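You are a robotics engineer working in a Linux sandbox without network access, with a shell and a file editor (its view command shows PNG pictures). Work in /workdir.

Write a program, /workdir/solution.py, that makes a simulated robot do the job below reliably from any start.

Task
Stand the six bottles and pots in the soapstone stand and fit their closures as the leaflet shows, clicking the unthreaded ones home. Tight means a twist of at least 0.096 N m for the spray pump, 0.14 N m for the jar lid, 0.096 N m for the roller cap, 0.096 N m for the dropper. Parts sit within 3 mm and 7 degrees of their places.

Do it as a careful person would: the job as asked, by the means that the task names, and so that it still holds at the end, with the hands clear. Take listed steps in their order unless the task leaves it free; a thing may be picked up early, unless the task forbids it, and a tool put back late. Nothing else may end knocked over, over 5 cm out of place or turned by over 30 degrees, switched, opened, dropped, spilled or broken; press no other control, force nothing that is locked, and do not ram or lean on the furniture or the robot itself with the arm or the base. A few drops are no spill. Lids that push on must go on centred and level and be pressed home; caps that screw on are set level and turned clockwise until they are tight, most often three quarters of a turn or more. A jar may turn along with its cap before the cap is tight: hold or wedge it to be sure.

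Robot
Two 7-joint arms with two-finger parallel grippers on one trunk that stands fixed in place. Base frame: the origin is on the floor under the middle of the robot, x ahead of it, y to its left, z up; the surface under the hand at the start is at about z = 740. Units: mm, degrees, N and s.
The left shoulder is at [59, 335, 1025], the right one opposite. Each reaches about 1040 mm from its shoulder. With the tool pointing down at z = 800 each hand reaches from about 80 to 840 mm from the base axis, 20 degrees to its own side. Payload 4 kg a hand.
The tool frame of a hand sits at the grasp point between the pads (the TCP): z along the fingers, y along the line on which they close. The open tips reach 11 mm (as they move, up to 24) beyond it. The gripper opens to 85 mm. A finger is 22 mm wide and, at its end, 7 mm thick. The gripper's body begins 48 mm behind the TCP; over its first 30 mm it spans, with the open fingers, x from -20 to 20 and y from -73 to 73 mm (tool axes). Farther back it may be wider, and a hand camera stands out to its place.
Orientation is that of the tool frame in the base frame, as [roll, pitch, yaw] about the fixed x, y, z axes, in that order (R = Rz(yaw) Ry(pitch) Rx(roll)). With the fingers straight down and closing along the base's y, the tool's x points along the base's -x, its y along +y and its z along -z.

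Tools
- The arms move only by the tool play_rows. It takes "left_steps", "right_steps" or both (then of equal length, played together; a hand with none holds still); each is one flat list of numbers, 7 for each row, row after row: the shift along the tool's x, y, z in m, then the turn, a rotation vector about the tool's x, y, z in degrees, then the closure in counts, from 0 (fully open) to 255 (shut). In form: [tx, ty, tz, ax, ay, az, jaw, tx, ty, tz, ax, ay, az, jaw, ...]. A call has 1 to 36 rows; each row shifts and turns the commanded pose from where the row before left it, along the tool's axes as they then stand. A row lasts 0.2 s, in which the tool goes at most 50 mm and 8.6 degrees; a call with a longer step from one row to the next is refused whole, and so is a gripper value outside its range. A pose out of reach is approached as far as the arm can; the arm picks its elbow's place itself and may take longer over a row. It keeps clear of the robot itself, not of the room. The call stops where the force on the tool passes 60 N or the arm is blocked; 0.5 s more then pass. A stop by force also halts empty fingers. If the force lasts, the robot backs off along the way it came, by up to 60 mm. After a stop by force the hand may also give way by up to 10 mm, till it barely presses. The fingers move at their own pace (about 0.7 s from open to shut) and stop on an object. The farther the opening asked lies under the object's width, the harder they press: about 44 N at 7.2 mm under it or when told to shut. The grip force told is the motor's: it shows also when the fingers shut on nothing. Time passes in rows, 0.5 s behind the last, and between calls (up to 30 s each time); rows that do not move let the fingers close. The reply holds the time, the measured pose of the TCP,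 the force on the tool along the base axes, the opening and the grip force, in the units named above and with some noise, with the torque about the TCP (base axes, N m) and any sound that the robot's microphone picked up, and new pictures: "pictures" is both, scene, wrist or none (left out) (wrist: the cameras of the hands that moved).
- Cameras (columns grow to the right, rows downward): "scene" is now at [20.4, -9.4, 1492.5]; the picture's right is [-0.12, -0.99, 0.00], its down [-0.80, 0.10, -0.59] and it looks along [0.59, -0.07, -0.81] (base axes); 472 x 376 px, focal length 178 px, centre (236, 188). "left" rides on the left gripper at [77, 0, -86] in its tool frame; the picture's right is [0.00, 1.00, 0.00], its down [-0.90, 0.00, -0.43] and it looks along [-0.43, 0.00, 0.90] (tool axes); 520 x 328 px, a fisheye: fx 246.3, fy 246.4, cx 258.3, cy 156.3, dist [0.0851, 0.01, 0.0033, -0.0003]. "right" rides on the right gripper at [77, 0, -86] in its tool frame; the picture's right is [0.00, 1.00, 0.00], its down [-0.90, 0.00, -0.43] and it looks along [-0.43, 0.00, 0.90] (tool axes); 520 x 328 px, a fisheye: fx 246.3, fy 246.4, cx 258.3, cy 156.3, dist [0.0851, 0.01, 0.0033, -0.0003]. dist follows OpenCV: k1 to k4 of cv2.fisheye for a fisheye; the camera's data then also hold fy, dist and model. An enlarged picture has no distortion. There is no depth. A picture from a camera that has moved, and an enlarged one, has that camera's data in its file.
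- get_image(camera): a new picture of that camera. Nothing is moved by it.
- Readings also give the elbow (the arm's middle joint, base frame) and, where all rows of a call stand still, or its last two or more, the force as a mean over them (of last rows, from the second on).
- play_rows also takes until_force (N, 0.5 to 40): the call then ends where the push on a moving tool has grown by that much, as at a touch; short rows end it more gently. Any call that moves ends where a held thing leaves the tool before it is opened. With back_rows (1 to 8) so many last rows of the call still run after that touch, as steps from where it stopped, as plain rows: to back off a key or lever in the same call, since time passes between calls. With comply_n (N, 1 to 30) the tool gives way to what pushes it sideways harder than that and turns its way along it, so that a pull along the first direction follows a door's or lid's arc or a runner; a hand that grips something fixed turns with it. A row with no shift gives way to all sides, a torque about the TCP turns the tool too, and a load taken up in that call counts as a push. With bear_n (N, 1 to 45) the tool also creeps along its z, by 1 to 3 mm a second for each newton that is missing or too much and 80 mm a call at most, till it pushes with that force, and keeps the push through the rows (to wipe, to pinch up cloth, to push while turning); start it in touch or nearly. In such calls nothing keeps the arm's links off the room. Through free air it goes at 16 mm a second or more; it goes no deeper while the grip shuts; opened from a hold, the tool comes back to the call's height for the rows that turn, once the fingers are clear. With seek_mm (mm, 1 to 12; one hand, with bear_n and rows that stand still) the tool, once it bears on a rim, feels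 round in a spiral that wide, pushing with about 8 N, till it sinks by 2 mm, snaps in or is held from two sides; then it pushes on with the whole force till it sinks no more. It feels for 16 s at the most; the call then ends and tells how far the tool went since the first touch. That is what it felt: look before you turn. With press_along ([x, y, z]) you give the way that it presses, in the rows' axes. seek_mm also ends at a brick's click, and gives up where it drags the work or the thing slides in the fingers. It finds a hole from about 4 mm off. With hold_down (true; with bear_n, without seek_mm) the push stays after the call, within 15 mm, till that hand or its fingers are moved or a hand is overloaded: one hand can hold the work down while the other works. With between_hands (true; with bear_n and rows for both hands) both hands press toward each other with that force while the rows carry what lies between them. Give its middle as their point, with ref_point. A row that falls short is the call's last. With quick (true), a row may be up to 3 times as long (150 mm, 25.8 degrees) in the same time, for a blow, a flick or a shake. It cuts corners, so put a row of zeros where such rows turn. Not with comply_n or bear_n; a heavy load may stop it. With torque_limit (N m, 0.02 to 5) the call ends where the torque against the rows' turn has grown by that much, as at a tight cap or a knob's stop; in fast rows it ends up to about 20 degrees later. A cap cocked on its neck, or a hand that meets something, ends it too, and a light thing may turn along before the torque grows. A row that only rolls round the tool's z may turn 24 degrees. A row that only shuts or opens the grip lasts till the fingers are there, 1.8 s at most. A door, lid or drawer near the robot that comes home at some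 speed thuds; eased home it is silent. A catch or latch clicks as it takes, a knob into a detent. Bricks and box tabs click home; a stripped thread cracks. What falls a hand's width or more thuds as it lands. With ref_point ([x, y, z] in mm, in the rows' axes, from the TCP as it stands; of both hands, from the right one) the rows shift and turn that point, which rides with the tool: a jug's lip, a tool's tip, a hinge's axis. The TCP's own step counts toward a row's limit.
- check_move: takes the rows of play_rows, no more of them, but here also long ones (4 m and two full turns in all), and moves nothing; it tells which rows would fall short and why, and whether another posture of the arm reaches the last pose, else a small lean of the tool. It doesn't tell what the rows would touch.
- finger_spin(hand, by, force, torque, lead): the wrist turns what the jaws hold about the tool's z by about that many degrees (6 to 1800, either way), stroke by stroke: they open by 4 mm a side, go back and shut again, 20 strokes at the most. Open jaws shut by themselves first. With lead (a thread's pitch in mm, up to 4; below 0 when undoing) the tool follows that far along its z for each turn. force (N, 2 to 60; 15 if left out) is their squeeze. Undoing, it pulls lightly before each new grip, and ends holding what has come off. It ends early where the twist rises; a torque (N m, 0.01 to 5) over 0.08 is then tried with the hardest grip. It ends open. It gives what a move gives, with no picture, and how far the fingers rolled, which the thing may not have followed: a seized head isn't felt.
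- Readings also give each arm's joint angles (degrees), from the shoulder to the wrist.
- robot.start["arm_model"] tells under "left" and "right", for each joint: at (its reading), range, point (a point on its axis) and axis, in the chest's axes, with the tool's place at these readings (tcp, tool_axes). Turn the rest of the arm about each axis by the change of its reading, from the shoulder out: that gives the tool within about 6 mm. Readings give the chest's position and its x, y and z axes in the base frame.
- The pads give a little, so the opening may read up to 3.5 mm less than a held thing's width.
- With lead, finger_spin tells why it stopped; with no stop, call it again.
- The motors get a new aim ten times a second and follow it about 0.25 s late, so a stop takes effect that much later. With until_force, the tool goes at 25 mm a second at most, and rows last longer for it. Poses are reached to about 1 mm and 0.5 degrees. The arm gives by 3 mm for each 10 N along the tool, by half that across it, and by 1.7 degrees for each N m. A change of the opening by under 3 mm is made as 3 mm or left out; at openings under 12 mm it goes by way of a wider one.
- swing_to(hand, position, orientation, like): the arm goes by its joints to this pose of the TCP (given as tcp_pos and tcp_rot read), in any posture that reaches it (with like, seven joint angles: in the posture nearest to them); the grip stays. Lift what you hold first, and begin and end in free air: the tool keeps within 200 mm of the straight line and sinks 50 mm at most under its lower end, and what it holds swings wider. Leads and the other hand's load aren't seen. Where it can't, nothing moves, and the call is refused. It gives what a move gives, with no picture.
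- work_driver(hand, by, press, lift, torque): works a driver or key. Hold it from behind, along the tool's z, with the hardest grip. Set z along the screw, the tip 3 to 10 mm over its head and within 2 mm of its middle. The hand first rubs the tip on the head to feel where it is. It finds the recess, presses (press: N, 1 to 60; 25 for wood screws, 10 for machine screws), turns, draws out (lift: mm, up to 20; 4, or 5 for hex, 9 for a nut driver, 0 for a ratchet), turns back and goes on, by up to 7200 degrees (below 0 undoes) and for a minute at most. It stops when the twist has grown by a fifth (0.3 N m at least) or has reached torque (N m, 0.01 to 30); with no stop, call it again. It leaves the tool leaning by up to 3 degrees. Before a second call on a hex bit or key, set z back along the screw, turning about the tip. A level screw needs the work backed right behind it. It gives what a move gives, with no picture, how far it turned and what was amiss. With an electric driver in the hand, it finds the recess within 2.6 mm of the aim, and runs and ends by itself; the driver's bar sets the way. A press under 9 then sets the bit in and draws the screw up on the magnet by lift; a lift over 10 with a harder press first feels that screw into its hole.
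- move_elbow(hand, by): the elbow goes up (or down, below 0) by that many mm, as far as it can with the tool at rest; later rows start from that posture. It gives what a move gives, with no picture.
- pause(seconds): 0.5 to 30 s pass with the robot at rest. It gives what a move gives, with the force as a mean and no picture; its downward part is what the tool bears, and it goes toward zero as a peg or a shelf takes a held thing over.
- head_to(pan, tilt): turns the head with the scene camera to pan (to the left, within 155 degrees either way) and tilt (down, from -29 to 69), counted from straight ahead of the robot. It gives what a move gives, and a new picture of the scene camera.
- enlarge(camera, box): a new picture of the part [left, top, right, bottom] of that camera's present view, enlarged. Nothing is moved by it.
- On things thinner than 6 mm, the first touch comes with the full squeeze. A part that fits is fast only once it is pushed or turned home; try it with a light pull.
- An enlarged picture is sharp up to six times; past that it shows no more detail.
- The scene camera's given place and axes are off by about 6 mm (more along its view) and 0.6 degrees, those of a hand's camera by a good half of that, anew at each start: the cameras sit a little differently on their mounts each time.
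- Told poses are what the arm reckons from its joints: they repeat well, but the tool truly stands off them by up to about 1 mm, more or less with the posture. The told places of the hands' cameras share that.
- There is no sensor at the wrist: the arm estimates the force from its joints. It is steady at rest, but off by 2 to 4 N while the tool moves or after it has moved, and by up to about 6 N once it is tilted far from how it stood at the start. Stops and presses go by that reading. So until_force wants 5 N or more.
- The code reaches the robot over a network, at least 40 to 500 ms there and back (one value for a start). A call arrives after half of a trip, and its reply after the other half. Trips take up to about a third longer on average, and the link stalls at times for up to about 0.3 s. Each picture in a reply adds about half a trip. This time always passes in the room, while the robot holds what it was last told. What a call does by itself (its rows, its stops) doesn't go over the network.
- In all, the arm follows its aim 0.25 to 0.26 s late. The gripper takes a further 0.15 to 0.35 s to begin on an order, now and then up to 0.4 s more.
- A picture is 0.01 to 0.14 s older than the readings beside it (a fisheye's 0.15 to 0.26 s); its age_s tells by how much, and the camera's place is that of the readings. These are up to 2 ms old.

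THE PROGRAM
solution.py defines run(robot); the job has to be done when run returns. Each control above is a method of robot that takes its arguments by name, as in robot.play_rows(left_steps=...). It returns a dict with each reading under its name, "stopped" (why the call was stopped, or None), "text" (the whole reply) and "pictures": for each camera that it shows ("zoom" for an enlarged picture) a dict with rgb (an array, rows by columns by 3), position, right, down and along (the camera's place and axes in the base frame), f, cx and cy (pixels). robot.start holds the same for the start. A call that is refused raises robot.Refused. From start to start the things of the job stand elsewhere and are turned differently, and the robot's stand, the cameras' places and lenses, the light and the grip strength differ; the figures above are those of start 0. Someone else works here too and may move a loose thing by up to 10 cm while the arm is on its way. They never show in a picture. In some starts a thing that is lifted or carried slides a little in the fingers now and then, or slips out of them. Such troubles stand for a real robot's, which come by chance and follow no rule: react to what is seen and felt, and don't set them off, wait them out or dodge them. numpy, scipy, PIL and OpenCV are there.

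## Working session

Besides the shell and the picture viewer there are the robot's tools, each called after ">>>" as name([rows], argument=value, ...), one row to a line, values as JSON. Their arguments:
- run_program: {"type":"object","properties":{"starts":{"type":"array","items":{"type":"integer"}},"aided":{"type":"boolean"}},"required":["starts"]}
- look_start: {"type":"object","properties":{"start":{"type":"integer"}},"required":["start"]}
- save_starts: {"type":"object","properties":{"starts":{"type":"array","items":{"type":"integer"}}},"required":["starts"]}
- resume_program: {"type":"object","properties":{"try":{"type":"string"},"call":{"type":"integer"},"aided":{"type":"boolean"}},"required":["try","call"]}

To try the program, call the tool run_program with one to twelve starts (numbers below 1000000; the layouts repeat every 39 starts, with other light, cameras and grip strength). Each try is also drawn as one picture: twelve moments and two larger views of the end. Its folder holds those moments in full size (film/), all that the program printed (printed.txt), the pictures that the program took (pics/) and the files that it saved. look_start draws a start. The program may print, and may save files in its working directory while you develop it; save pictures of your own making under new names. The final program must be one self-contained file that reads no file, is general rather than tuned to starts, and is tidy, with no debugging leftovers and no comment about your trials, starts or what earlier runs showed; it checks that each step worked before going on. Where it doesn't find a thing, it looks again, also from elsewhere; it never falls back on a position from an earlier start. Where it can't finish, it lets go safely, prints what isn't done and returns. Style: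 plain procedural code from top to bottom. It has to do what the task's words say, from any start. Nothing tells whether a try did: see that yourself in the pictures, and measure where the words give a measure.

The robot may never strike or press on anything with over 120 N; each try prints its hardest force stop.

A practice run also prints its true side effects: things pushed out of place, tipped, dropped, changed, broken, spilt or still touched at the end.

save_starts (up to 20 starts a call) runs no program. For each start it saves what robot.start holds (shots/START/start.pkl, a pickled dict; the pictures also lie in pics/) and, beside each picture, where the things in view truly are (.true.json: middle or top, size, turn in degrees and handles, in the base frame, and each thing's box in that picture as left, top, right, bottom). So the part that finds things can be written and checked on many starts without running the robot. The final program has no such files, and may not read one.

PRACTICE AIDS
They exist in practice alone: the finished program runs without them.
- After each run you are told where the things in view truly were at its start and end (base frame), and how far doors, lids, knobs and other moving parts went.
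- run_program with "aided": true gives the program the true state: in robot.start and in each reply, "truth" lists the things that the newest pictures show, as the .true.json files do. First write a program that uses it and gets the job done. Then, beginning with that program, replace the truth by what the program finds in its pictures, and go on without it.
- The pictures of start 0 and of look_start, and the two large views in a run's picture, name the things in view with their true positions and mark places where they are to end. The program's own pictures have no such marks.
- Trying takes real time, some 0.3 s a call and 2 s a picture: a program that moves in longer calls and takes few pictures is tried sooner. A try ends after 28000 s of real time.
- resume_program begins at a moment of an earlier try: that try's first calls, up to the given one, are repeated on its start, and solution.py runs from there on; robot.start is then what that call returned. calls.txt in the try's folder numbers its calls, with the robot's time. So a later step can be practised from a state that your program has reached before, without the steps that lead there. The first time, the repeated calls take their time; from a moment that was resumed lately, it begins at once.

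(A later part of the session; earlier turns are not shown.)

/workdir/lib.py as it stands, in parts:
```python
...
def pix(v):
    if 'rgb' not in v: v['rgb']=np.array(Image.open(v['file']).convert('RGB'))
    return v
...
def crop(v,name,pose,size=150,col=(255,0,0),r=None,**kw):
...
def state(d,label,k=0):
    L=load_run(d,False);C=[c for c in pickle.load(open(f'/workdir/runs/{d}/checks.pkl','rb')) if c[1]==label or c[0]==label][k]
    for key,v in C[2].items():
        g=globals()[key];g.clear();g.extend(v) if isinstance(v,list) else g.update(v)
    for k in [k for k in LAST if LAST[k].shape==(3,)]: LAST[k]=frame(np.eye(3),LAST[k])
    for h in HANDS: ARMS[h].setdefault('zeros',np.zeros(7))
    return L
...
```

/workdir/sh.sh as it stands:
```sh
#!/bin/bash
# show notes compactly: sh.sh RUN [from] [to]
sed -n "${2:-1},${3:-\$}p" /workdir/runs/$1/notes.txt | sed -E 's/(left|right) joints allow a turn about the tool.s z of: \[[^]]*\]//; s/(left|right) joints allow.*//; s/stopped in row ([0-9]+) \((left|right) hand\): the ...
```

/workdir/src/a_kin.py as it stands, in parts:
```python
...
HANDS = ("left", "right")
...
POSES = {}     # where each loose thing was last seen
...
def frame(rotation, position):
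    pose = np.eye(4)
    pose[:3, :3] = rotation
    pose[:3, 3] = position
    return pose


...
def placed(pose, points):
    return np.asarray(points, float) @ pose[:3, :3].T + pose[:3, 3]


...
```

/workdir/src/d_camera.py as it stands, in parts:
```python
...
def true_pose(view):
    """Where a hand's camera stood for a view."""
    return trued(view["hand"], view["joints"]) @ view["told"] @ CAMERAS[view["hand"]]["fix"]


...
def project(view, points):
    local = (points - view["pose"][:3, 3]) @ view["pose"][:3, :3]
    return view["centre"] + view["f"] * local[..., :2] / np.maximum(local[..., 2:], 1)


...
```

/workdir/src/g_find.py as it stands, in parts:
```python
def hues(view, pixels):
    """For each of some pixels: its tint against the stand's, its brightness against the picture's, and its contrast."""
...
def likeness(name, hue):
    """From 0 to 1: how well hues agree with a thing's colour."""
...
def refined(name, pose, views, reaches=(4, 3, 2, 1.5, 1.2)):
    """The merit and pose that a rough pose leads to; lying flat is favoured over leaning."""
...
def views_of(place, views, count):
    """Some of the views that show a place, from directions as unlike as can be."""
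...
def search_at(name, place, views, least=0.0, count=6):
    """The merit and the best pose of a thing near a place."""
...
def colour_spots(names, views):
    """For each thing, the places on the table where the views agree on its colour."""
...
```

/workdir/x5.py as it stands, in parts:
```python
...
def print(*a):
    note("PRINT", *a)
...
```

>>> run_program(starts=[60,66,69,72,53,57,40,155,78,41,44,47])

```text
start 60: the program ran to its end; ended at 2611 s after 1370 calls; force stops 0; side effects: none; picture: runs/030_start60/film.png
truly, at the start (base frame, mm): soapstone stand middle [586.0, -80.0, 751.0], turned -149.0 degrees; rose water bottle middle [716.0, 234.0, 793.0], turned 11.0 degrees; roller bottle middle [518.0, 361.0, 786.0], turned -128.0 degrees; almond oil bottle middle [638.0, -482.0, 784.0], turned 175.0 degrees; cream jar middle [787.0, 208.0, 767.0], turned -44.0 degrees; kohl pot middle [724.0, -338.0, 770.0], turned -84.0 degrees; powder shaker middle [531.0, -400.0, 781.0], turned 43.0 degrees; inner disc middle [614.0, 261.0, 757.0], turned 53.0 degrees; spray pump middle [729.0, 292.0, 762.0], turned 101.0 degrees; spray nozzle middle [808.0, 364.0, 757.0], turned -132.0 degrees; spray cap middle [779.0, -23.0, 753.0], turned -54.0 degrees; jar lid middle [736.0, 127.0, 762.0], turned -2.0 degrees; roller ball insert middle [474.0, 316.0, 748.0], turned 145.0 degrees; roller cap middle [471.0, 244.0, 752.0], turned 85.0 degrees; dropper middle [679.0, -396.0, 763.0], turned -79.0 degrees; sifter middle [464.0, -408.0, 747.0], turned -4.0 degrees
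truly, at the end (base frame, mm): soapstone stand middle [586.0, -80.0, 751.0], turned -149.0 degrees; rose water bottle middle [676.0, -70.0, 793.0], turned -148.0 degrees; roller bottle middle [605.0, -111.0, 786.0], turned -149.0 degrees; almond oil bottle middle [535.0, -154.0, 784.0], turned -149.0 degrees; cream jar middle [640.0, -11.0, 767.0], turned -56.0 degrees; kohl pot middle [570.0, -54.0, 770.0], turned -149.0 degrees; powder shaker middle [500.0, -96.0, 781.0], turned -149.0 degrees; inner disc middle [640.0, -11.0, 787.0], turned 89.0 degrees; spray pump middle [676.0, -70.0, 808.0], turned 164.0 degrees; spray nozzle middle [676.0, -70.0, 855.0], turned -176.0 degrees; spray cap middle [676.0, -70.0, 853.0], turned -7.0 degrees; jar lid middle [640.0, -11.0, 787.0], turned -176.0 degrees; roller ball insert middle [605.0, -111.0, 826.0], turned -44.0 degrees; roller cap middle [605.0, -111.0, 826.0], turned 16.0 degrees; dropper middle [535.0, -154.0, 804.0], turned 68.0 degrees; shaker cap middle [500.0, -96.0, 814.0], turned 138.0 degrees
not done: [] 203 425

start 66: the program ran to its end; ended at 2905 s after 1631 calls; force stops 0; side effects: none; picture: runs/030_start66/film.png
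truly, at the start (base frame, mm): soapstone stand middle [566.0, -111.0, 751.0], turned 50.0 degrees; rose water bottle middle [780.0, 252.0, 793.0], turned -29.0 degrees; roller bottle middle [485.0, 235.0, 776.0], turned 133.0 degrees; almond oil bottle middle [688.0, -524.0, 784.0], turned 38.0 degrees; cream jar middle [651.0, 314.0, 767.0], turned 114.0 degrees; kohl pot middle [847.0, -363.0, 755.0], turned -63.0 degrees; powder shaker middle [586.0, -472.0, 781.0], turned 87.0 degrees; inner disc middle [717.0, 130.0, 757.0], turned 154.0 degrees; spray pump middle [674.0, 240.0, 762.0], turned 124.0 degrees; spray nozzle middle [798.0, 181.0, 757.0], turned -51.0 degrees; spray cap middle [766.0, -120.0, 753.0], turned -86.0 degrees; jar lid middle [788.0, 59.0, 762.0], turned 93.0 degrees; roller ball insert middle [592.0, 221.0, 758.0], turned 47.0 degrees; roller cap middle [488.0, 188.0, 752.0], turned -160.0 degrees; dropper middle [781.0, -451.0, 762.0], turned 30.0 degrees; sifter middle [520.0, -435.0, 757.0], turned 135.0 degrees
truly, at the end (base frame, mm): soapstone stand middle [566.0, -111.0, 751.0], turned 50.0 degrees; rose water bottle middle [485.0, -151.0, 793.0], turned 51.0 degrees; roller bottle middle [537.0, -88.0, 786.0], turned 51.0 degrees; almond oil bottle middle [590.0, -24.0, 784.0], turned 52.0 degrees; cream jar middle [537.0, -195.0, 767.0], turned -38.0 degrees; kohl pot middle [590.0, -130.0, 770.0], turned 51.0 degrees; powder shaker middle [643.0, -68.0, 781.0], turned 50.0 degrees; inner disc middle [537.0, -195.0, 787.0], turned 155.0 degrees; spray pump middle [485.0, -151.0, 808.0], turned 81.0 degrees; spray nozzle middle [485.0, -151.0, 855.0], turned -76.0 degrees; spray cap middle [485.0, -151.0, 853.0], turned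 -125.0 degrees; jar lid middle [537.0, -195.0, 787.0], turned 55.0 degrees; roller ball insert middle [537.0, -88.0, 826.0], turned 56.0 degrees; roller cap middle [537.0, -88.0, 826.0], turned 95.0 degrees; dropper middle [590.0, -24.0, 804.0], turned 35.0 degrees; sifter middle [643.0, -68.0, 813.0], turned -130.0 degrees
not done: [] 184 350

start 69: the program ran to its end; ended at 3121 s after 1549 calls; force stops 0; side effects: none; picture: runs/030_start69/film.png
truly, at the start (base frame, mm): soapstone stand middle [584.0, -67.0, 751.0], turned 41.0 degrees; rose water bottle middle [711.0, 365.0, 793.0], turned -47.0 degrees; roller bottle middle [472.0, 232.0, 776.0], turned 145.0 degrees; almond oil bottle middle [631.0, -400.0, 784.0], turned -67.0 degrees; cream jar middle [635.0, 331.0, 767.0], turned 92.0 degrees; kohl pot middle [776.0, -302.0, 770.0], turned 6.0 degrees; powder shaker middle [459.0, -514.0, 761.0], turned -11.0 degrees; inner disc middle [705.0, 252.0, 757.0], turned 122.0 degrees; spray pump middle [809.0, 207.0, 752.0], turned 159.0 degrees; spray nozzle middle [602.0, 161.0, 757.0], turned -134.0 degrees; spray cap middle [706.0, 157.0, 763.0], turned 34.0 degrees; jar lid middle [771.0, 31.0, 752.0], turned -70.0 degrees; roller ball insert middle [493.0, 323.0, 748.0], turned -2.0 degrees; roller cap middle [556.0, 196.0, 762.0], turned 94.0 degrees; dropper middle [710.0, -402.0, 763.0], turned -9.0 degrees; sifter middle [576.0, -488.0, 757.0], turned -89.0 degrees
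truly, at the end (base frame, mm): soapstone stand middle [584.0, -67.0, 751.0], turned 41.0 degrees; rose water bottle middle [498.0, -93.0, 793.0], turned 41.0 degrees; roller bottle middle [560.0, -39.0, 786.0], turned 40.0 degrees; almond oil bottle middle [622.0, 16.0, 784.0], turned 43.0 degrees; cream jar middle [543.0, -144.0, 767.0], turned 44.0 degrees; kohl pot middle [605.0, -90.0, 770.0], turned 41.0 degrees; powder shaker middle [667.0, -36.0, 781.0], turned 41.0 degrees; inner disc middle [543.0, -144.0, 787.0], turned 55.0 degrees; spray pump middle [498.0, -93.0, 808.0], turned 52.0 degrees; spray nozzle middle [498.0, -93.0, 855.0], turned -153.0 degrees; spray cap middle [498.0, -93.0, 853.0], turned -16.0 degrees; jar lid middle [543.0, -144.0, 787.0], turned -116.0 degrees; roller ball insert middle [560.0, -39.0, 826.0], turned 45.0 degrees; roller cap middle [560.0, -39.0, 826.0], turned -113.0 degrees; dropper middle [622.0, 16.0, 804.0], turned -69.0 degrees; sifter middle [667.0, -36.0, 813.0], turned -52.0 degrees
not done: [] 177 369

start 72: the program ran to its end; ended at 2876 s after 1622 calls; force stops 0; side effects: none; picture: runs/030_start72/film.png
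truly, at the start (base frame, mm): soapstone stand middle [625.0, -56.0, 751.0], turned -98.0 degrees; rose water bottle middle [755.0, 425.0, 758.0], turned -167.0 degrees; roller bottle middle [475.0, 302.0, 753.0], turned 73.0 degrees; almond oil bottle middle [613.0, -397.0, 784.0], turned 92.0 degrees; cream jar middle [609.0, 385.0, 765.0], turned 6.0 degrees; kohl pot middle [832.0, -314.0, 755.0], turned -177.0 degrees; powder shaker middle [542.0, -426.0, 781.0], turned 45.0 degrees; inner disc middle [653.0, 263.0, 757.0], turned 11.0 degrees; spray pump middle [807.0, 193.0, 769.0], turned 12.0 degrees; spray nozzle middle [725.0, 402.0, 747.0], turned 50.0 degrees; spray cap middle [797.0, 129.0, 763.0], turned -1.0 degrees; jar lid middle [627.0, 147.0, 762.0], turned 90.0 degrees; roller ball insert middle [479.0, 370.0, 748.0], turned 164.0 degrees; roller cap middle [466.0, 256.0, 752.0], turned -164.0 degrees; dropper middle [757.0, -404.0, 763.0], turned -174.0 degrees; sifter middle [477.0, -388.0, 747.0], turned 34.0 degrees
truly, at the end (base frame, mm): soapstone stand middle [625.0, -56.0, 751.0], turned -98.0 degrees; rose water bottle middle [673.0, 20.0, 793.0], turned -96.0 degrees; roller bottle middle [662.0, -61.0, 786.0], turned -97.0 degrees; almond oil bottle middle [651.0, -142.0, 784.0], turned -97.0 degrees; cream jar middle [606.0, 29.0, 767.0], turned -96.0 degrees; kohl pot middle [595.0, -52.0, 770.0], turned -98.0 degrees; powder shaker middle [583.0, -133.0, 781.0], turned -98.0 degrees; inner disc middle [606.0, 28.0, 787.0], turned -11.0 degrees; spray pump middle [673.0, 20.0, 808.0], turned 89.0 degrees; spray nozzle middle [673.0, 20.0, 855.0], turned -104.0 degrees; spray cap middle [673.0, 20.0, 853.0], turned -9.0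 degrees; jar lid middle [606.0, 29.0, 787.0], turned -66.0 degrees; roller ball insert middle [662.0, -61.0, 826.0], turned -57.0 degrees; roller cap middle [662.0, -61.0, 826.0], turned -67.0 degrees; dropper middle [651.0, -143.0, 804.0], turned 132.0 degrees; sifter middle [583.0, -133.0, 813.0], turned 116.0 degrees
not done: [] 201 470

start 53: the program ran to its end; ended at 2149 s after 1231 calls; force stops 0; side effects: none; picture: runs/030_start53/film.png
truly, at the start (base frame, mm): soapstone stand middle [593.0, -129.0, 751.0], turned -91.0 degrees; rose water bottle middle [729.0, 262.0, 793.0], turned -46.0 degrees; roller bottle middle [490.0, 318.0, 786.0], turned -35.0 degrees; almond oil bottle middle [555.0, -476.0, 784.0], turned 179.0 degrees; cream jar middle [586.0, 294.0, 767.0], turned -125.0 degrees; kohl pot middle [616.0, -343.0, 770.0], turned -45.0 degrees; powder shaker middle [436.0, -413.0, 771.0], turned -91.0 degrees; inner disc middle [605.0, 192.0, 757.0], turned -117.0 degrees; spray pump middle [717.0, 205.0, 800.0], turned -90.0 degrees; spray nozzle middle [679.0, 166.0, 757.0], turned -54.0 degrees; spray cap middle [698.0, 26.0, 753.0], turned -2.0 degrees; jar lid middle [736.0, -136.0, 752.0], turned 175.0 degrees; roller ball insert middle [440.0, 226.0, 748.0], turned -35.0 degrees; roller cap middle [441.0, 99.0, 752.0], turned 103.0 degrees; dropper middle [695.0, -539.0, 763.0], turned 163.0 degrees; sifter middle [491.0, -417.0, 757.0], turned 5.0 degrees
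truly, at the end (base frame, mm): soapstone stand middle [594.0, -129.0, 751.0], turned -91.0 degrees; rose water bottle middle [632.0, -48.0, 793.0], turned -90.0 degrees; roller bottle middle [630.0, -130.0, 786.0], turned -92.0 degrees; almond oil bottle middle [629.0, -212.0, 784.0], turned -91.0 degrees; cream jar middle [564.0, -47.0, 767.0], turned -180.0 degrees; kohl pot middle [563.0, -130.0, 770.0], turned -91.0 degrees; powder shaker middle [562.0, -211.0, 781.0], turned -90.0 degrees; inner disc middle [563.0, -46.0, 787.0], turned -132.0 degrees; spray pump middle [632.0, -48.0, 808.0], turned -105.0 degrees; spray nozzle middle [632.0, -48.0, 855.0], turned -114.0 degrees; spray cap middle [632.0, -48.0, 853.0], turned 131.0 degrees; jar lid middle [564.0, -47.0, 787.0], turned 100.0 degrees; roller ball insert middle [630.0, -130.0, 826.0], turned 158.0 degrees; roller cap middle [630.0, -130.0, 826.0], turned -150.0 degrees; dropper middle [629.0, -212.0, 804.0], turned -84.0 degrees; sifter middle [562.0, -211.0, 813.0], turned 20.0 degrees
not done: [] 142 474

start 57: the program ran to its end; ended at 3736 s after 2622 calls; force stops 0; side effects: none; picture: runs/030_start57/film.png
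truly, at the start (base frame, mm): soapstone stand middle [626.0, -108.0, 751.0], turned -90.0 degrees; rose water bottle middle [671.0, 385.0, 758.0], turned -171.0 degrees; roller bottle middle [475.0, 105.0, 753.0], turned 95.0 degrees; almond oil bottle middle [685.0, -450.0, 784.0], turned 165.0 degrees; cream jar middle [674.0, 251.0, 767.0], turned 86.0 degrees; kohl pot middle [691.0, -359.0, 770.0], turned -33.0 degrees; powder shaker middle [570.0, -462.0, 781.0], turned -18.0 degrees; inner disc middle [684.0, 177.0, 757.0], turned -13.0 degrees; spray pump middle [732.0, 120.0, 762.0], turned -68.0 degrees; spray nozzle middle [603.0, 306.0, 757.0], turned 166.0 degrees; spray cap middle [738.0, 34.0, 753.0], turned 156.0 degrees; jar lid middle [761.0, -36.0, 752.0], turned -12.0 degrees; roller ball insert middle [445.0, 182.0, 748.0], turned -77.0 degrees; roller cap middle [580.0, 127.0, 762.0], turned 116.0 degrees; dropper middle [760.0, -554.0, 763.0], turned 145.0 degrees; sifter middle [483.0, -478.0, 747.0], turned 28.0 degrees
truly, at the end (base frame, mm): soapstone stand middle [626.0, -108.0, 751.0], turned -90.0 degrees; rose water bottle middle [663.0, -26.0, 793.0], turned -89.0 degrees; roller bottle middle [663.0, -108.0, 786.0], turned -89.0 degrees; almond oil bottle middle [663.0, -190.0, 784.0], turned -90.0 degrees; cream jar middle [594.0, -26.0, 767.0], turned 91.0 degrees; kohl pot middle [595.0, -108.0, 770.0], turned -91.0 degrees; powder shaker middle [595.0, -190.0, 781.0], turned -90.0 degrees; inner disc middle [594.0, -26.0, 787.0], turned -26.0 degrees; spray pump middle [663.0, -26.0, 808.0], turned 108.0 degrees; spray nozzle middle [663.0, -26.0, 855.0], turned 121.0 degrees; spray cap middle [663.0, -26.0, 853.0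], turned 167.0 degrees; jar lid middle [594.0, -26.0, 787.0], turned -87.0 degrees; roller ball insert middle [663.0, -108.0, 826.0], turned -170.0 degrees; roller cap middle [663.0, -108.0, 826.0], turned -150.0 degrees; dropper middle [663.0, -190.0, 804.0], turned -84.0 degrees; sifter middle [595.0, -190.0, 813.0], turned 89.0 degrees
not done: ['shaker cap'] 353 403

start 40: the program ran to its end; ended at 3217 s after 1568 calls; force stops 0; side effects: none; picture: runs/030_start40/film.png
truly, at the start (base frame, mm): soapstone stand middle [589.0, -124.0, 751.0], turned -91.0 degrees; rose water bottle middle [819.0, 129.0, 760.0], turned 72.0 degrees; roller bottle middle [441.0, 295.0, 776.0], turned 134.0 degrees; almond oil bottle middle [695.0, -530.0, 784.0], turned 150.0 degrees; cream jar middle [578.0, 296.0, 767.0], turned 115.0 degrees; kohl pot middle [784.0, -377.0, 763.0], turned -31.0 degrees; powder shaker middle [487.0, -586.0, 769.0], turned 146.0 degrees; inner disc middle [655.0, 169.0, 757.0], turned -167.0 degrees; spray pump middle [700.0, 277.0, 762.0], turned -103.0 degrees; spray nozzle middle [555.0, 157.0, 757.0], turned -104.0 degrees; spray cap middle [716.0, -80.0, 753.0], turned 8.0 degrees; jar lid middle [709.0, 71.0, 762.0], turned 122.0 degrees; roller ball insert middle [508.0, 300.0, 758.0], turned 15.0 degrees; roller cap middle [366.0, 213.0, 752.0], turned 176.0 degrees; dropper middle [592.0, -537.0, 763.0], turned -37.0 degrees; sifter middle [453.0, -483.0, 752.0], turned 83.0 degrees
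truly, at the end (base frame, mm): soapstone stand middle [589.0, -124.0, 751.0], turned -91.0 degrees; rose water bottle middle [629.0, -43.0, 793.0], turned -90.0 degrees; roller bottle middle [626.0, -125.0, 786.0], turned -93.0 degrees; almond oil bottle middle [625.0, -207.0, 784.0], turned -91.0 degrees; cream jar middle [560.0, -42.0, 767.0], turned 91.0 degrees; kohl pot middle [559.0, -124.0, 770.0], turned -92.0 degrees; powder shaker middle [557.0, -205.0, 781.0], turned -91.0 degrees; inner disc middle [560.0, -41.0, 787.0], turned -168.0 degrees; spray pump middle [629.0, -43.0, 808.0], turned 105.0 degrees; spray nozzle middle [629.0, -43.0, 855.0], turned -106.0 degrees; spray cap middle [629.0, -43.0, 853.0], turned 6.0 degrees; jar lid middle [560.0, -42.0, 787.0], turned 63.0 degrees; roller ball insert middle [626.0, -125.0, 826.0], turned -64.0 degrees; roller cap middle [626.0, -125.0, 826.0], turned -61.0 degrees; dropper middle [625.0, -207.0, 804.0], turned -82.0 degrees; sifter middle [557.0, -205.0, 813.0], turned 49.0 degrees
not done: [] 207 581

start 155: the program ran to its end; ended at 2308 s after 1534 calls; force stops 0; side effects: none; picture: runs/030_start155/film.png
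truly, at the start (base frame, mm): soapstone stand middle [633.0, -62.0, 751.0], turned -90.0 degrees; rose water bottle middle [877.0, 160.0, 761.0], turned 73.0 degrees; roller bottle middle [488.0, 333.0, 776.0], turned 72.0 degrees; almond oil bottle middle [699.0, -393.0, 784.0], turned 124.0 degrees; cream jar middle [691.0, 364.0, 767.0], turned 17.0 degrees; kohl pot middle [795.0, -344.0, 770.0], turned 96.0 degrees; powder shaker middle [585.0, -473.0, 781.0], turned 84.0 degrees; inner disc middle [606.0, 217.0, 757.0], turned -25.0 degrees; spray pump middle [724.0, 216.0, 762.0], turned -41.0 degrees; spray nozzle middle [799.0, 282.0, 757.0], turned -173.0 degrees; spray cap middle [765.0, -140.0, 753.0], turned -112.0 degrees; jar lid middle [743.0, -41.0, 752.0], turned -83.0 degrees; roller ball insert middle [531.0, 236.0, 758.0], turned 32.0 degrees; roller cap middle [545.0, 153.0, 762.0], turned 112.0 degrees; dropper middle [726.0, -474.0, 763.0], turned -15.0 degrees; sifter middle [469.0, -370.0, 747.0], turned 22.0 degrees
truly, at the end (base frame, mm): soapstone stand middle [633.0, -62.0, 751.0], turned -90.0 degrees; rose water bottle middle [892.0, 123.0, 761.0], turned -38.0 degrees; roller bottle middle [670.0, -62.0, 786.0], turned -90.0 degrees; almond oil bottle middle [670.0, -144.0, 784.0], turned -90.0 degrees; cream jar middle [602.0, 21.0, 767.0], turned 1.0 degrees; kohl pot middle [602.0, -61.0, 770.0], turned -90.0 degrees; powder shaker middle [602.0, -144.0, 781.0], turned -90.0 degrees; inner disc middle [602.0, 21.0, 787.0], turned -39.0 degrees; spray pump middle [724.0, 216.0, 762.0], turned -41.0 degrees; spray nozzle middle [799.0, 282.0, 757.0], turned -173.0 degrees; jar lid middle [602.0, 21.0, 787.0], turned -158.0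 degrees; roller ball insert middle [670.0, -62.0, 826.0], turned 149.0 degrees; roller cap middle [545.0, 168.0, 762.0], turned 31.0 degrees; dropper middle [670.0, -144.0, 804.0], turned -136.0 degrees; sifter middle [602.0, -144.0, 813.0], turned 36.0 degrees; shaker cap middle [602.0, -144.0, 814.0], turned 133.0 degrees
not done: ['rose water bottle', 'spray pump', 'spray nozzle', 'spray cap', 'roller cap'] 330 353

start 78: the program ran to its end; ended at 2434 s after 1424 calls; force stops 0; side effects: none; picture: runs/030_start78/film.png
truly, at the start (base frame, mm): soapstone stand middle [531.0, -63.0, 751.0], turned -3.0 degrees; rose water bottle middle [810.0, 201.0, 758.0], turned 101.0 degrees; roller bottle middle [411.0, 208.0, 753.0], turned 146.0 degrees; almond oil bottle middle [736.0, -512.0, 784.0], turned -90.0 degrees; cream jar middle [586.0, 332.0, 766.0], turned -44.0 degrees; kohl pot middle [653.0, -353.0, 770.0], turned -108.0 degrees; powder shaker middle [497.0, -544.0, 781.0], turned 42.0 degrees; inner disc middle [630.0, 140.0, 757.0], turned 76.0 degrees; spray pump middle [658.0, 338.0, 752.0], turned -75.0 degrees; spray nozzle middle [557.0, 127.0, 757.0], turned -4.0 degrees; spray cap middle [567.0, 75.0, 763.0], turned 165.0 degrees; jar lid middle [711.0, -145.0, 752.0], turned 129.0 degrees; roller ball insert middle [474.0, 271.0, 758.0], turned -108.0 degrees; roller cap middle [472.0, 102.0, 762.0], turned 174.0 degrees; dropper middle [607.0, -616.0, 753.0], turned 106.0 degrees; sifter middle [446.0, -478.0, 747.0], turned -147.0 degrees
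truly, at the end (base frame, mm): soapstone stand middle [531.0, -63.0, 751.0], turned -3.0 degrees; rose water bottle middle [452.0, -22.0, 793.0], turned -2.0 degrees; roller bottle middle [533.0, -26.0, 786.0], turned -4.0 degrees; almond oil bottle middle [614.0, -31.0, 784.0], turned -3.0 degrees; cream jar middle [448.0, -89.0, 767.0], turned 180.0 degrees; kohl pot middle [530.0, -93.0, 770.0], turned -3.0 degrees; powder shaker middle [612.0, -98.0, 781.0], turned -3.0 degrees; inner disc middle [448.0, -89.0, 787.0], turned 14.0 degrees; spray pump middle [452.0, -22.0, 808.0], turned 103.0 degrees; spray nozzle middle [452.0, -22.0, 855.0], turned -22.0 degrees; spray cap middle [452.0, -22.0, 853.0], turned 148.0 degrees; jar lid middle [448.0, -89.0, 787.0], turned 37.0 degrees; roller ball insert middle [533.0, -26.0, 826.0], turned -40.0 degrees; roller cap middle [533.0, -26.0, 826.0], turned -17.0 degrees; dropper middle [614.0, -31.0, 804.0], turned -172.0 degrees; shaker cap middle [612.0, -98.0, 814.0], turned 91.0 degrees
not done: [] 249 467

start 41: the program ran to its end; ended at 2453 s after 1349 calls; force stops 0; side effects: none; picture: runs/030_start41/film.png
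truly, at the start (base frame, mm): soapstone stand middle [543.0, -121.0, 751.0], turned 154.0 degrees; rose water bottle middle [713.0, 283.0, 793.0], turned -90.0 degrees; roller bottle middle [439.0, 299.0, 776.0], turned 175.0 degrees; almond oil bottle middle [665.0, -543.0, 784.0], turned -172.0 degrees; cream jar middle [631.0, 296.0, 767.0], turned 151.0 degrees; kohl pot middle [702.0, -374.0, 770.0], turned -91.0 degrees; powder shaker middle [512.0, -421.0, 781.0], turned 110.0 degrees; inner disc middle [643.0, 141.0, 757.0], turned 48.0 degrees; spray pump middle [554.0, 229.0, 762.0], turned -126.0 degrees; spray nozzle middle [757.0, 157.0, 757.0], turned 37.0 degrees; spray cap middle [682.0, 66.0, 763.0], turned 163.0 degrees; jar lid middle [615.0, 59.0, 762.0], turned -148.0 degrees; roller ball insert middle [441.0, 157.0, 748.0], turned 105.0 degrees; roller cap middle [420.0, 94.0, 752.0], turned -157.0 degrees; dropper middle [671.0, -487.0, 762.0], turned -24.0 degrees; sifter middle [414.0, -500.0, 747.0], turned 140.0 degrees
truly, at the end (base frame, mm): soapstone stand middle [543.0, -121.0, 751.0], turned 154.0 degrees; rose water bottle middle [600.0, -191.0, 793.0], turned 154.0 degrees; roller bottle middle [527.0, -155.0, 786.0], turned 153.0 degrees; almond oil bottle middle [453.0, -117.0, 784.0], turned 154.0 degrees; cream jar middle [630.0, -129.0, 767.0], turned 66.0 degrees; kohl pot middle [557.0, -93.0, 770.0], turned 154.0 degrees; powder shaker middle [483.0, -56.0, 781.0], turned 154.0 degrees; inner disc middle [631.0, -129.0, 787.0], turned 53.0 degrees; spray pump middle [600.0, -191.0, 808.0], turned 110.0 degrees; spray nozzle middle [600.0, -191.0, 855.0], turned -3.0 degrees; spray cap middle [600.0, -191.0, 853.0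], turned 169.0 degrees; jar lid middle [630.0, -129.0, 787.0], turned 126.0 degrees; roller ball insert middle [527.0, -155.0, 826.0], turned 118.0 degrees; roller cap middle [527.0, -155.0, 826.0], turned 109.0 degrees; dropper middle [453.0, -117.0, 804.0], turned -82.0 degrees; sifter middle [483.0, -56.0, 813.0], turned 159.0 degrees
not done: [] 151 399

start 44: the program ran to its end; ended at 2759 s after 1322 calls; force stops 0; side effects: none; picture: runs/030_start44/film.png
truly, at the start (base frame, mm): soapstone stand middle [579.0, -121.0, 751.0], turned 17.0 degrees; rose water bottle middle [597.0, 158.0, 793.0], turned 140.0 degrees; roller bottle middle [475.0, 285.0, 786.0], turned -180.0 degrees; almond oil bottle middle [688.0, -445.0, 784.0], turned -137.0 degrees; cream jar middle [567.0, 305.0, 767.0], turned 126.0 degrees; kohl pot middle [721.0, -357.0, 770.0], turned 75.0 degrees; powder shaker middle [421.0, -436.0, 771.0], turned -150.0 degrees; inner disc middle [658.0, 335.0, 754.0], turned -91.0 degrees; spray pump middle [689.0, 234.0, 762.0], turned 175.0 degrees; spray nozzle middle [631.0, 236.0, 757.0], turned -177.0 degrees; spray cap middle [678.0, 33.0, 753.0], turned -142.0 degrees; jar lid middle [590.0, 71.0, 762.0], turned 150.0 degrees; roller ball insert middle [431.0, 87.0, 748.0], turned -106.0 degrees; roller cap middle [411.0, 129.0, 752.0], turned 157.0 degrees; dropper middle [693.0, -524.0, 763.0], turned 55.0 degrees; sifter middle [498.0, -530.0, 757.0], turned 33.0 degrees
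truly, at the end (base frame, mm): soapstone stand middle [579.0, -121.0, 751.0], turned 17.0 degrees; rose water bottle middle [490.0, -110.0, 793.0], turned 20.0 degrees; roller bottle middle [568.0, -86.0, 786.0], turned 18.0 degrees; almond oil bottle middle [647.0, -62.0, 784.0], turned 17.0 degrees; cream jar middle [509.0, -175.0, 767.0], turned 109.0 degrees; kohl pot middle [588.0, -151.0, 770.0], turned 17.0 degrees; powder shaker middle [667.0, -127.0, 781.0], turned 17.0 degrees; inner disc middle [509.0, -175.0, 787.0], turned -177.0 degrees; spray pump middle [490.0, -110.0, 808.0], turned 92.0 degrees; spray nozzle middle [490.0, -110.0, 855.0], turned 119.0 degrees; spray cap middle [490.0, -110.0, 853.0], turned 161.0 degrees; jar lid middle [509.0, -175.0, 787.0], turned 33.0 degrees; roller ball insert middle [568.0, -86.0, 826.0], turned -29.0 degrees; roller cap middle [568.0, -86.0, 826.0], turned 120.0 degrees; dropper middle [647.0, -62.0, 804.0], turned -47.0 degrees; sifter middle [667.0, -127.0, 813.0], turned 65.0 degrees
not done: [] 171 443

start 47: the program ran to its end; ended at 2314 s after 1325 calls; force stops 0; side effects: none; picture: runs/030_start47/film.png
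truly, at the start (base frame, mm): soapstone stand middle [522.0, -134.0, 751.0], turned 18.0 degrees; rose water bottle middle [737.0, 287.0, 793.0], turned -108.0 degrees; roller bottle middle [540.0, 259.0, 786.0], turned -162.0 degrees; almond oil bottle middle [564.0, -530.0, 784.0], turned -89.0 degrees; cream jar middle [610.0, 325.0, 767.0], turned 77.0 degrees; kohl pot middle [602.0, -348.0, 770.0], turned 127.0 degrees; powder shaker middle [483.0, -584.0, 775.0], turned 80.0 degrees; inner disc middle [707.0, 117.0, 757.0], turned 68.0 degrees; spray pump middle [757.0, 204.0, 762.0], turned -62.0 degrees; spray nozzle middle [665.0, 214.0, 757.0], turned 58.0 degrees; spray cap middle [696.0, -152.0, 753.0], turned -71.0 degrees; jar lid middle [728.0, -34.0, 752.0], turned 22.0 degrees; roller ball insert middle [423.0, 216.0, 748.0], turned -37.0 degrees; roller cap middle [515.0, 323.0, 762.0], turned 178.0 degrees; dropper middle [587.0, -459.0, 763.0], turned 132.0 degrees; sifter middle [545.0, -288.0, 757.0], turned 71.0 degrees
truly, at the end (base frame, mm): soapstone stand middle [522.0, -134.0, 751.0], turned 18.0 degrees; rose water bottle middle [434.0, -125.0, 793.0], turned 19.0 degrees; roller bottle middle [511.0, -99.0, 786.0], turned 17.0 degrees; almond oil bottle middle [589.0, -74.0, 784.0], turned 19.0 degrees; cream jar middle [454.0, -190.0, 767.0], turned -69.0 degrees; kohl pot middle [532.0, -164.0, 770.0], turned 18.0 degrees; powder shaker middle [610.0, -138.0, 781.0], turned 18.0 degrees; inner disc middle [454.0, -190.0, 787.0], turned 13.0 degrees; spray pump middle [434.0, -125.0, 808.0], turned 109.0 degrees; spray nozzle middle [434.0, -125.0, 855.0], turned -27.0 degrees; spray cap middle [434.0, -125.0, 853.0], turned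 -6.0 degrees; jar lid middle [454.0, -190.0, 787.0], turned -33.0 degrees; roller ball insert middle [511.0, -99.0, 826.0], turned 83.0 degrees; roller cap middle [511.0, -99.0, 826.0], turned -167.0 degrees; dropper middle [589.0, -74.0, 804.0], turned -95.0 degrees; sifter middle [610.0, -138.0, 813.0], turned 89.0 degrees
not done: [] 207 467
```

```bash
cd /workdir; for s in 60 66 69 72 53 40 78 41 44 47; do echo "== $s"; W=150 ./sh.sh 030_start$s | grep "SETBACK\|ERROR\|nudge\|REFUSED\|missing\|hunt\|drops"; done; echo; echo == 57;  W=150 ./sh.sh 030_start57 | grep "SETBACK\|ERROR\|nudge\|REFUSED\|missing\|hunt\|drops\|shaker cap"
```

```text
== 60
151 217s v66 missing ()
433 730s v132 plan spray pump nudge l [-26. 36. 0.] lean 18 size 0
439 775s v132 nudged spray pump [-26.45 36.41 0. ] [-27.6 37.27 1.82]
488 822s v156 review drops spray pump
994 1927s v249 SETBACK inner disc the left hand did not get there: stopped in row 3 (left hand): the held thing left the tool; the commanded pose is n
1189 2331s v284 REFUSED [19.3 22.1 -8.3 107.1 -69.5 33. -47.3] [13.69 26.26 -13.46 118.69 -104.75 7.68 -56.2 ] (right)
1277 2462s v301 hunt sifter <[472.6 -344.6 739.7] t0.0> ()
== 66
154 209s v66 missing ()
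403 672s v123 SETBACK kohl pot the right hand did not get there: stopped in row 4 (right hand): the held thing left the tool; the commanded pose is no
431 710s v131 SETBACK kohl pot the kohl pot is not where it was
1028 1828s v265 plan dropper nudge r [-45. 0. 0.] lean 18 size 0
1035 1871s v265 nudged dropper [-45. 0. 0.] [-45.24 0.36 1.98]
1084 1915s v289 review drops dropper
1190 2156s v308 SETBACK inner disc the jaws closed to 0 mm on 12 mm
1252 2232s v335 review drops inner disc
1472 2663s v374 REFUSED [-8.5 36.7 3.8 83.8 58.1 8.7 -70.7] [-2.26 31.32 4.75 92. 91.36 -20.35 -74.19] (right)
== 69
155 259s v66 missing ()
335 622s v108 SETBACK powder shaker the right hand did not get there: stopped in row 3 (right hand): the held thing left the tool; the commanded pose 
376 692s v120 hunt powder shaker <[498.4 -459.3 761. ] t90.0> ()
442 824s v134 SETBACK powder shaker the powder shaker is not where it was
529 944s v170 hunt powder shaker <[648.6 -302.8 749.9] t0.1> ()
== 72
156 205s v66 missing ()
785 1339s v197 REFUSED [8.8 40.3 -8.7 63.3 -94.1 -34.6 77.4] [8.73 42.1 -6.54 56.7 -66.12 1.25 72. ] (left)
826 1415s v204 REFUSED [8.9 38.4 0.6 93.6 -60.7 -3.1 -32. ] [17.75 40.2 -0.64 97.37 -87.74 -32.82 7.3 ] (left)
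862 1470s v211 REFUSED [-3.2 41.3 -22.3 46.1 -104.2 -24.1 85. ] [1.19 44.63 -16.55 38.69 -81.2 8.59 84.34] (left)
1175 2047s v274 hunt dropper <[749.4 -381.1 762.3] t89.9> ()
== 53
148 186s v66 missing ()
== 40
148 238s v66 missing ()
254 461s v90 plan rose water bottle nudge l [0. 60. 0.] lean 17 size 36
268 522s v91 ERROR .py", line 1657, in review
360 682s v124 REFUSED [22.9 26.2 4.3 72.1 62. 9.3 -30.7] [25.27 24.23 2.16 75.2 97.41 -19.35 -50.24] (left)
817 1609s v221 hunt spray cap <[697.3 -132.6 739.8] t0.0> ()
999 1962s v257 REFUSED [16.4 26.5 -3.1 79.5 50.2 17. -27.7] [10.92 32.65 -4.04 77.37 77.56 -14.9 -28.58] (left)
1038 2037s v264 REFUSED [26.9 15.8 11.7 83.7 133. -37.5 -66.8] [27.74 25.34 9.75 67.89 96.94 -3.65 -34.56] (left)
== 78
154 193s v66 missing ()
259 409s v89 REFUSED [30. 38.2 -16.7 88.4 -86.4 -34.2 24.1] [29.65 37.86 -13.1 86.95 -59.92 -1.52 24.32] (right)
1390 2388s v309 REFUSED [-19.9 29.2 -45.8 107.7 -108.1 -26.6 150.7] [-7.39 31.92 -33. 98.76 -79.6 -3.69 142.71] (right)
== 41
154 218s v66 missing ()
886 1584s v212 REFUSED [-20.8 34.5 -13.1 60.7 -70.7 29.8 92.7] [-14.49 27.76 -12.39 71.51 -96.63 -1.4 93.93] (right)
== 44
148 240s v66 missing ()
425 791s v130 plan spray pump nudge l [-43. -14. 0.] lean 18 size 0
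430 823s v130 nudged spray pump [-42.8 -13.91 0. ] [-19.67 -5.66 1.42]
480 881s v154 review drops spray nozzle
== 47
151 190s v66 missing ()
481 718s v140 plan spray pump nudge l [0. 45. 0.] lean 0 size 0
486 761s v140 nudged spray pump [0. 45. 0.] [-0.27 45.77 1.94]
536 804s v164 review drops spray pump
565 850s v170 REFUSED [2.6 31.6 -24.7 78.4 -64.3 24.3 87.3] [6.06 25.27 -30.53 89.6 -94.85 -1.62 95.44] (left)

== 57
155 205s v64 missing (shaker cap)
577 856s v180 SETBACK kohl pot the kohl pot does not sit right
648 938s v211 SETBACK kohl pot the kohl pot turns out to be in its place
1333 2270s v340 plan kohl stick nudge r [12. 16. 0.] lean 18 size 0
1338 2310s v340 nudged kohl stick [11.76 16.18 0. ] [12.93 17.42 0.57]
1388 2348s v364 review drops kohl stick
1388 2348s v364 review drops shaker cap
1400 2373s v368 plan kohl stick nudge r [-0. -20. 0.] lean 18 size 0
1405 2412s v368 nudged kohl stick [-0. -20. 0.] [-0.62 -21.14 0.83]
1455 2452s v392 review drops kohl stick
1627 2721s v427 inspect shaker cap -0.25 <[690. -255.6 760.4] t90.0> (-0.52 -0.25)
1642 2741s v432 hunt shaker cap None (<[828. -269.2 761. ] t89.9> <[545.6 -224. 785.5] t96.7>)
1654 2757s v436 inspect shaker cap -0.28 <[834.6 -292.3 761. ] t90.1> (-0.36 -0.28)
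1668 2775s v440 inspect shaker cap -0.35 <[531.3 -232. 773.9] t90.7> (-0.50 -0.35)
1763 2857s v486 hunt shaker cap 35 ()
1852 2946s v528 hunt shaker cap -35 ()
1953 3044s v576 hunt shaker cap 0 ()
1953 3044s v576 SETBACK shaker cap the shaker cap is nowhere to be seen
1953 3044s v576 PRINT Setback: the shaker cap is nowhere to be seen.
1974 3075s v583 inspect shaker cap -0.30 <[700.2 -252.7 754.2] t80.4> (-0.30 -0.30)
1989 3094s v588 hunt shaker cap None (<[800.3 -287.8 767.5] t57.7>)
2001 3115s v592 inspect shaker cap -0.28 <[812.9 -292.9 760.7] t90.0> (-0.42 -0.28)
2095 3202s v638 hunt shaker cap 35 ()
2182 3287s v680 hunt shaker cap -35 ()
2281 3382s v728 hunt shaker cap 0 ()
2281 3382s v728 SETBACK shaker cap the shaker cap is nowhere to be seen
2281 3382s v728 PRINT Setback: the shaker cap is nowhere to be seen.
2303 3415s v735 inspect shaker cap -0.23 <[677.7 -231.6 783.1] t85.4> (-0.36 -0.23)
2318 3434s v740 hunt shaker cap <[822.8 -290.7 766.3] t91.3> ()
2330 3451s v744 inspect shaker cap -0.30 <[834.1 -289.5 761. ] t90.1> (-0.41 -0.30)
2425 3537s v790 hunt shaker cap 35 ()
2513 3625s v832 hunt shaker cap -35 ()
2612 3715s v880 hunt shaker cap 0 ()
2612 3715s v880 SETBACK shaker cap the shaker cap is nowhere to be seen
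2612 3715s v880 PRINT Setback: the shaker cap is nowhere to be seen.
2622 3736s v883 PRINT Not done: shaker cap.
```

```bash
cd /workdir; W=170 ./sh.sh 030_start155 | grep "SETBACK\|ERROR\|nudge\|REFUSED\|missing\|hunt\|drops\|rose\|roller cap"
```

```text
157 208s v66 missing ()
264 414s v90 inspect rose water bottle 0.49 <[836.6 174.2 761.5] t90.4> (0.49 0.49)
264 414s v90 plan rose water bottle None
264 414s v90 plan rose water bottle nudge l [0. 60. 0.] lean 29 size 43
273 445s v91 last look rose water bottle 0.50 [-0.34 -0.53 0.02] [0.17 0.38 -0.05]
277 454s v91 SETBACK rose water bottle the jaws closed to 2 mm on 43 mm
342 532s v118 review drops rose water bottle
354 552s v122 inspect rose water bottle 0.46 <[916.4 179. 758.3] t86.7> (-0.44 0.46)
354 552s v122 plan rose water bottle None
354 552s v122 plan rose water bottle nudge l [19. -6. 0.] lean 33 size 0
361 595s v122 nudged rose water bottle [19.02 -6.18 0. ] [20.91 -6. 1.3 ]
424 650s v150 inspect rose water bottle 0.48 <[925.1 173.7 760.6] t89.8> (0.47 0.48)
424 650s v150 plan rose water bottle None
424 650s v150 plan rose water bottle nudge l [-6. -19. 0.] lean 33 size 0
431 692s v150 nudged rose water bottle [-6.18 -19.02 0. ] [-6.75 -19.37 0.24]
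499 768s v178 inspect rose water bottle 0.44 <[918.7 157. 761.7] t89.8> (0.43 0.44)
499 768s v178 plan rose water bottle None
499 768s v178 SETBACK rose water bottle there is no way to grip the rose water bottle
499 768s v178 PRINT Setback: there is no way to grip the rose water bottle.
571 842s v209 inspect rose water bottle 0.49 <[918.9 157. 761.4] t89.9> (0.49 0.49)
571 842s v209 plan rose water bottle None
571 842s v209 SETBACK rose water bottle there is no way to grip the rose water bottle
571 842s v209 PRINT Setback: there is no way to grip the rose water bottle.
884 1271s v293 inspect roller cap 0.10 <[562.5 -82.4 752.4] t91.1> (0.10 -0.05)
884 1271s v293 plan roller cap None
884 1271s v293 SETBACK roller cap there is no way to grip the roller cap
884 1271s v293 PRINT Setback: there is no way to grip the roller cap.
959 1362s v324 inspect roller cap 0.22 <[562.4 -72.8 752.3] t92.8> (0.19 0.22)
959 1362s v324 plan roller cap None
959 1362s v324 SETBACK roller cap there is no way to grip the roller cap
959 1362s v324 PRINT Setback: there is no way to grip the roller cap.
1030 1450s v355 inspect roller cap 0.14 <[562.1 -74.2 753.4] t93.1> (0.14 0.14)
1030 1450s v355 plan roller cap None
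1030 1450s v355 SETBACK roller cap there is no way to grip the roller cap
1030 1450s v355 PRINT Setback: there is no way to grip the roller cap.
1117 1555s v391 hunt dropper None (<[753. -363.2 762.3] t90.0>)
1183 1737s v402 spin 2.00 2 [-0.39 -0. 6.1 ] the twist at the wrist rose to the torque asked for
1185 1749s v402 spin 3.00 2 [-0.07 -0.16 6.1 ] the twist at the wrist rose to the torque asked for
1336 2017s v428 spin 88.00 3 [0.22 0.13 5.2 ] the twist at the wrist rose to the torque asked for
1338 2032s v428 spin 3.00 2 [-0.11 -0.29 4.89] the twist at the wrist rose to the torque asked for
1534 2308s v468 PRINT Not done: rose water bottle, spray pump, spray nozzle, spray cap, roller cap.
```

```bash
cd /workdir; grep -A14 ERROR runs/030_start40/notes.txt | cut -c1-200; cat > t113.py <<'E'
exec(open('lib.py').read());n='shaker cap';d='030_start57'
L=state(d,'begin almond oil bottle');print(POSES.get(n)[:3,2:].T)
A=[v for v in L['views'][:64] if v['hand']];V=[]
for h in HANDS: V+=[pix(v) for v in [v for v in A if v['hand']==h][7:31]]
for v in V: v['pose']=true_pose(v)
POSES.pop(n,None)
p=frame(np.eye(3),[490.1,-371.4,740.2]);W=views_of(p[:3,3],V,5)
s,q=refined(n,p,W);print(s,q[:3,3],search_at(n,p[:3,3],V)[0],np.round(colour_spots([n],V)[n][:10]).tolist())
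for v in W:
    h=hues(v,project(v,placed(q,[[0,0,22],[10,0,22],[-10,0,22],[0,10,22],[0,-10,22]])));print(np.median(h,axis=0),likeness(n,h))
Image.fromarray(np.hstack([crop(v,n,q,300,r=50) for v in W])).save('/tmp/a.png')
E
python3 t113.py
```

```text
268 522s v91 ERROR .py", line 1657, in review
    return search([name for name in PARTS if name not in POSES], views)
  File "solution.py", line 1375, in search
    found, spots = [], colour_spots([name for name in names if name not in POSES], views)
                       ~~~~~~~~~~~~^^^^^^^^^^^^^^^^^^^^^^^^^^^^^^^^^^^^^^^^^^^^^^^^^^^^^^
  File "solution.py", line 1331, in colour_spots
    for name, votes in colour_votes(names, views, grid).items():
                       ~~~~~~~~~~~~^^^^^^^^^^^^^^^^^^^^
  File "solution.py", line 1312, in colour_votes
    cells, shades = np.concatenate(cells), np.concatenate(shades)
                    ~~~~~~~~~~~~~~^^^^^^^
ValueError: need at least one array to concatenate

268 522s v91 PRINT Setback: error.
283 558s v94 stand 0.80 <[ 587.9 -123.6  763.4] t0.0> <[ 587.9 -124.   763.4] t0.0>Traceback (most recent call last):
  File "/workdir/t113.py", line 2, in <module>
    L=state(d,'begin almond oil bottle');print(POSES.get(n)[:3,2:].T)
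                                               ~~~~~~~~~~~~^^^^^^^
TypeError: 'NoneType' object is not subscriptable
```

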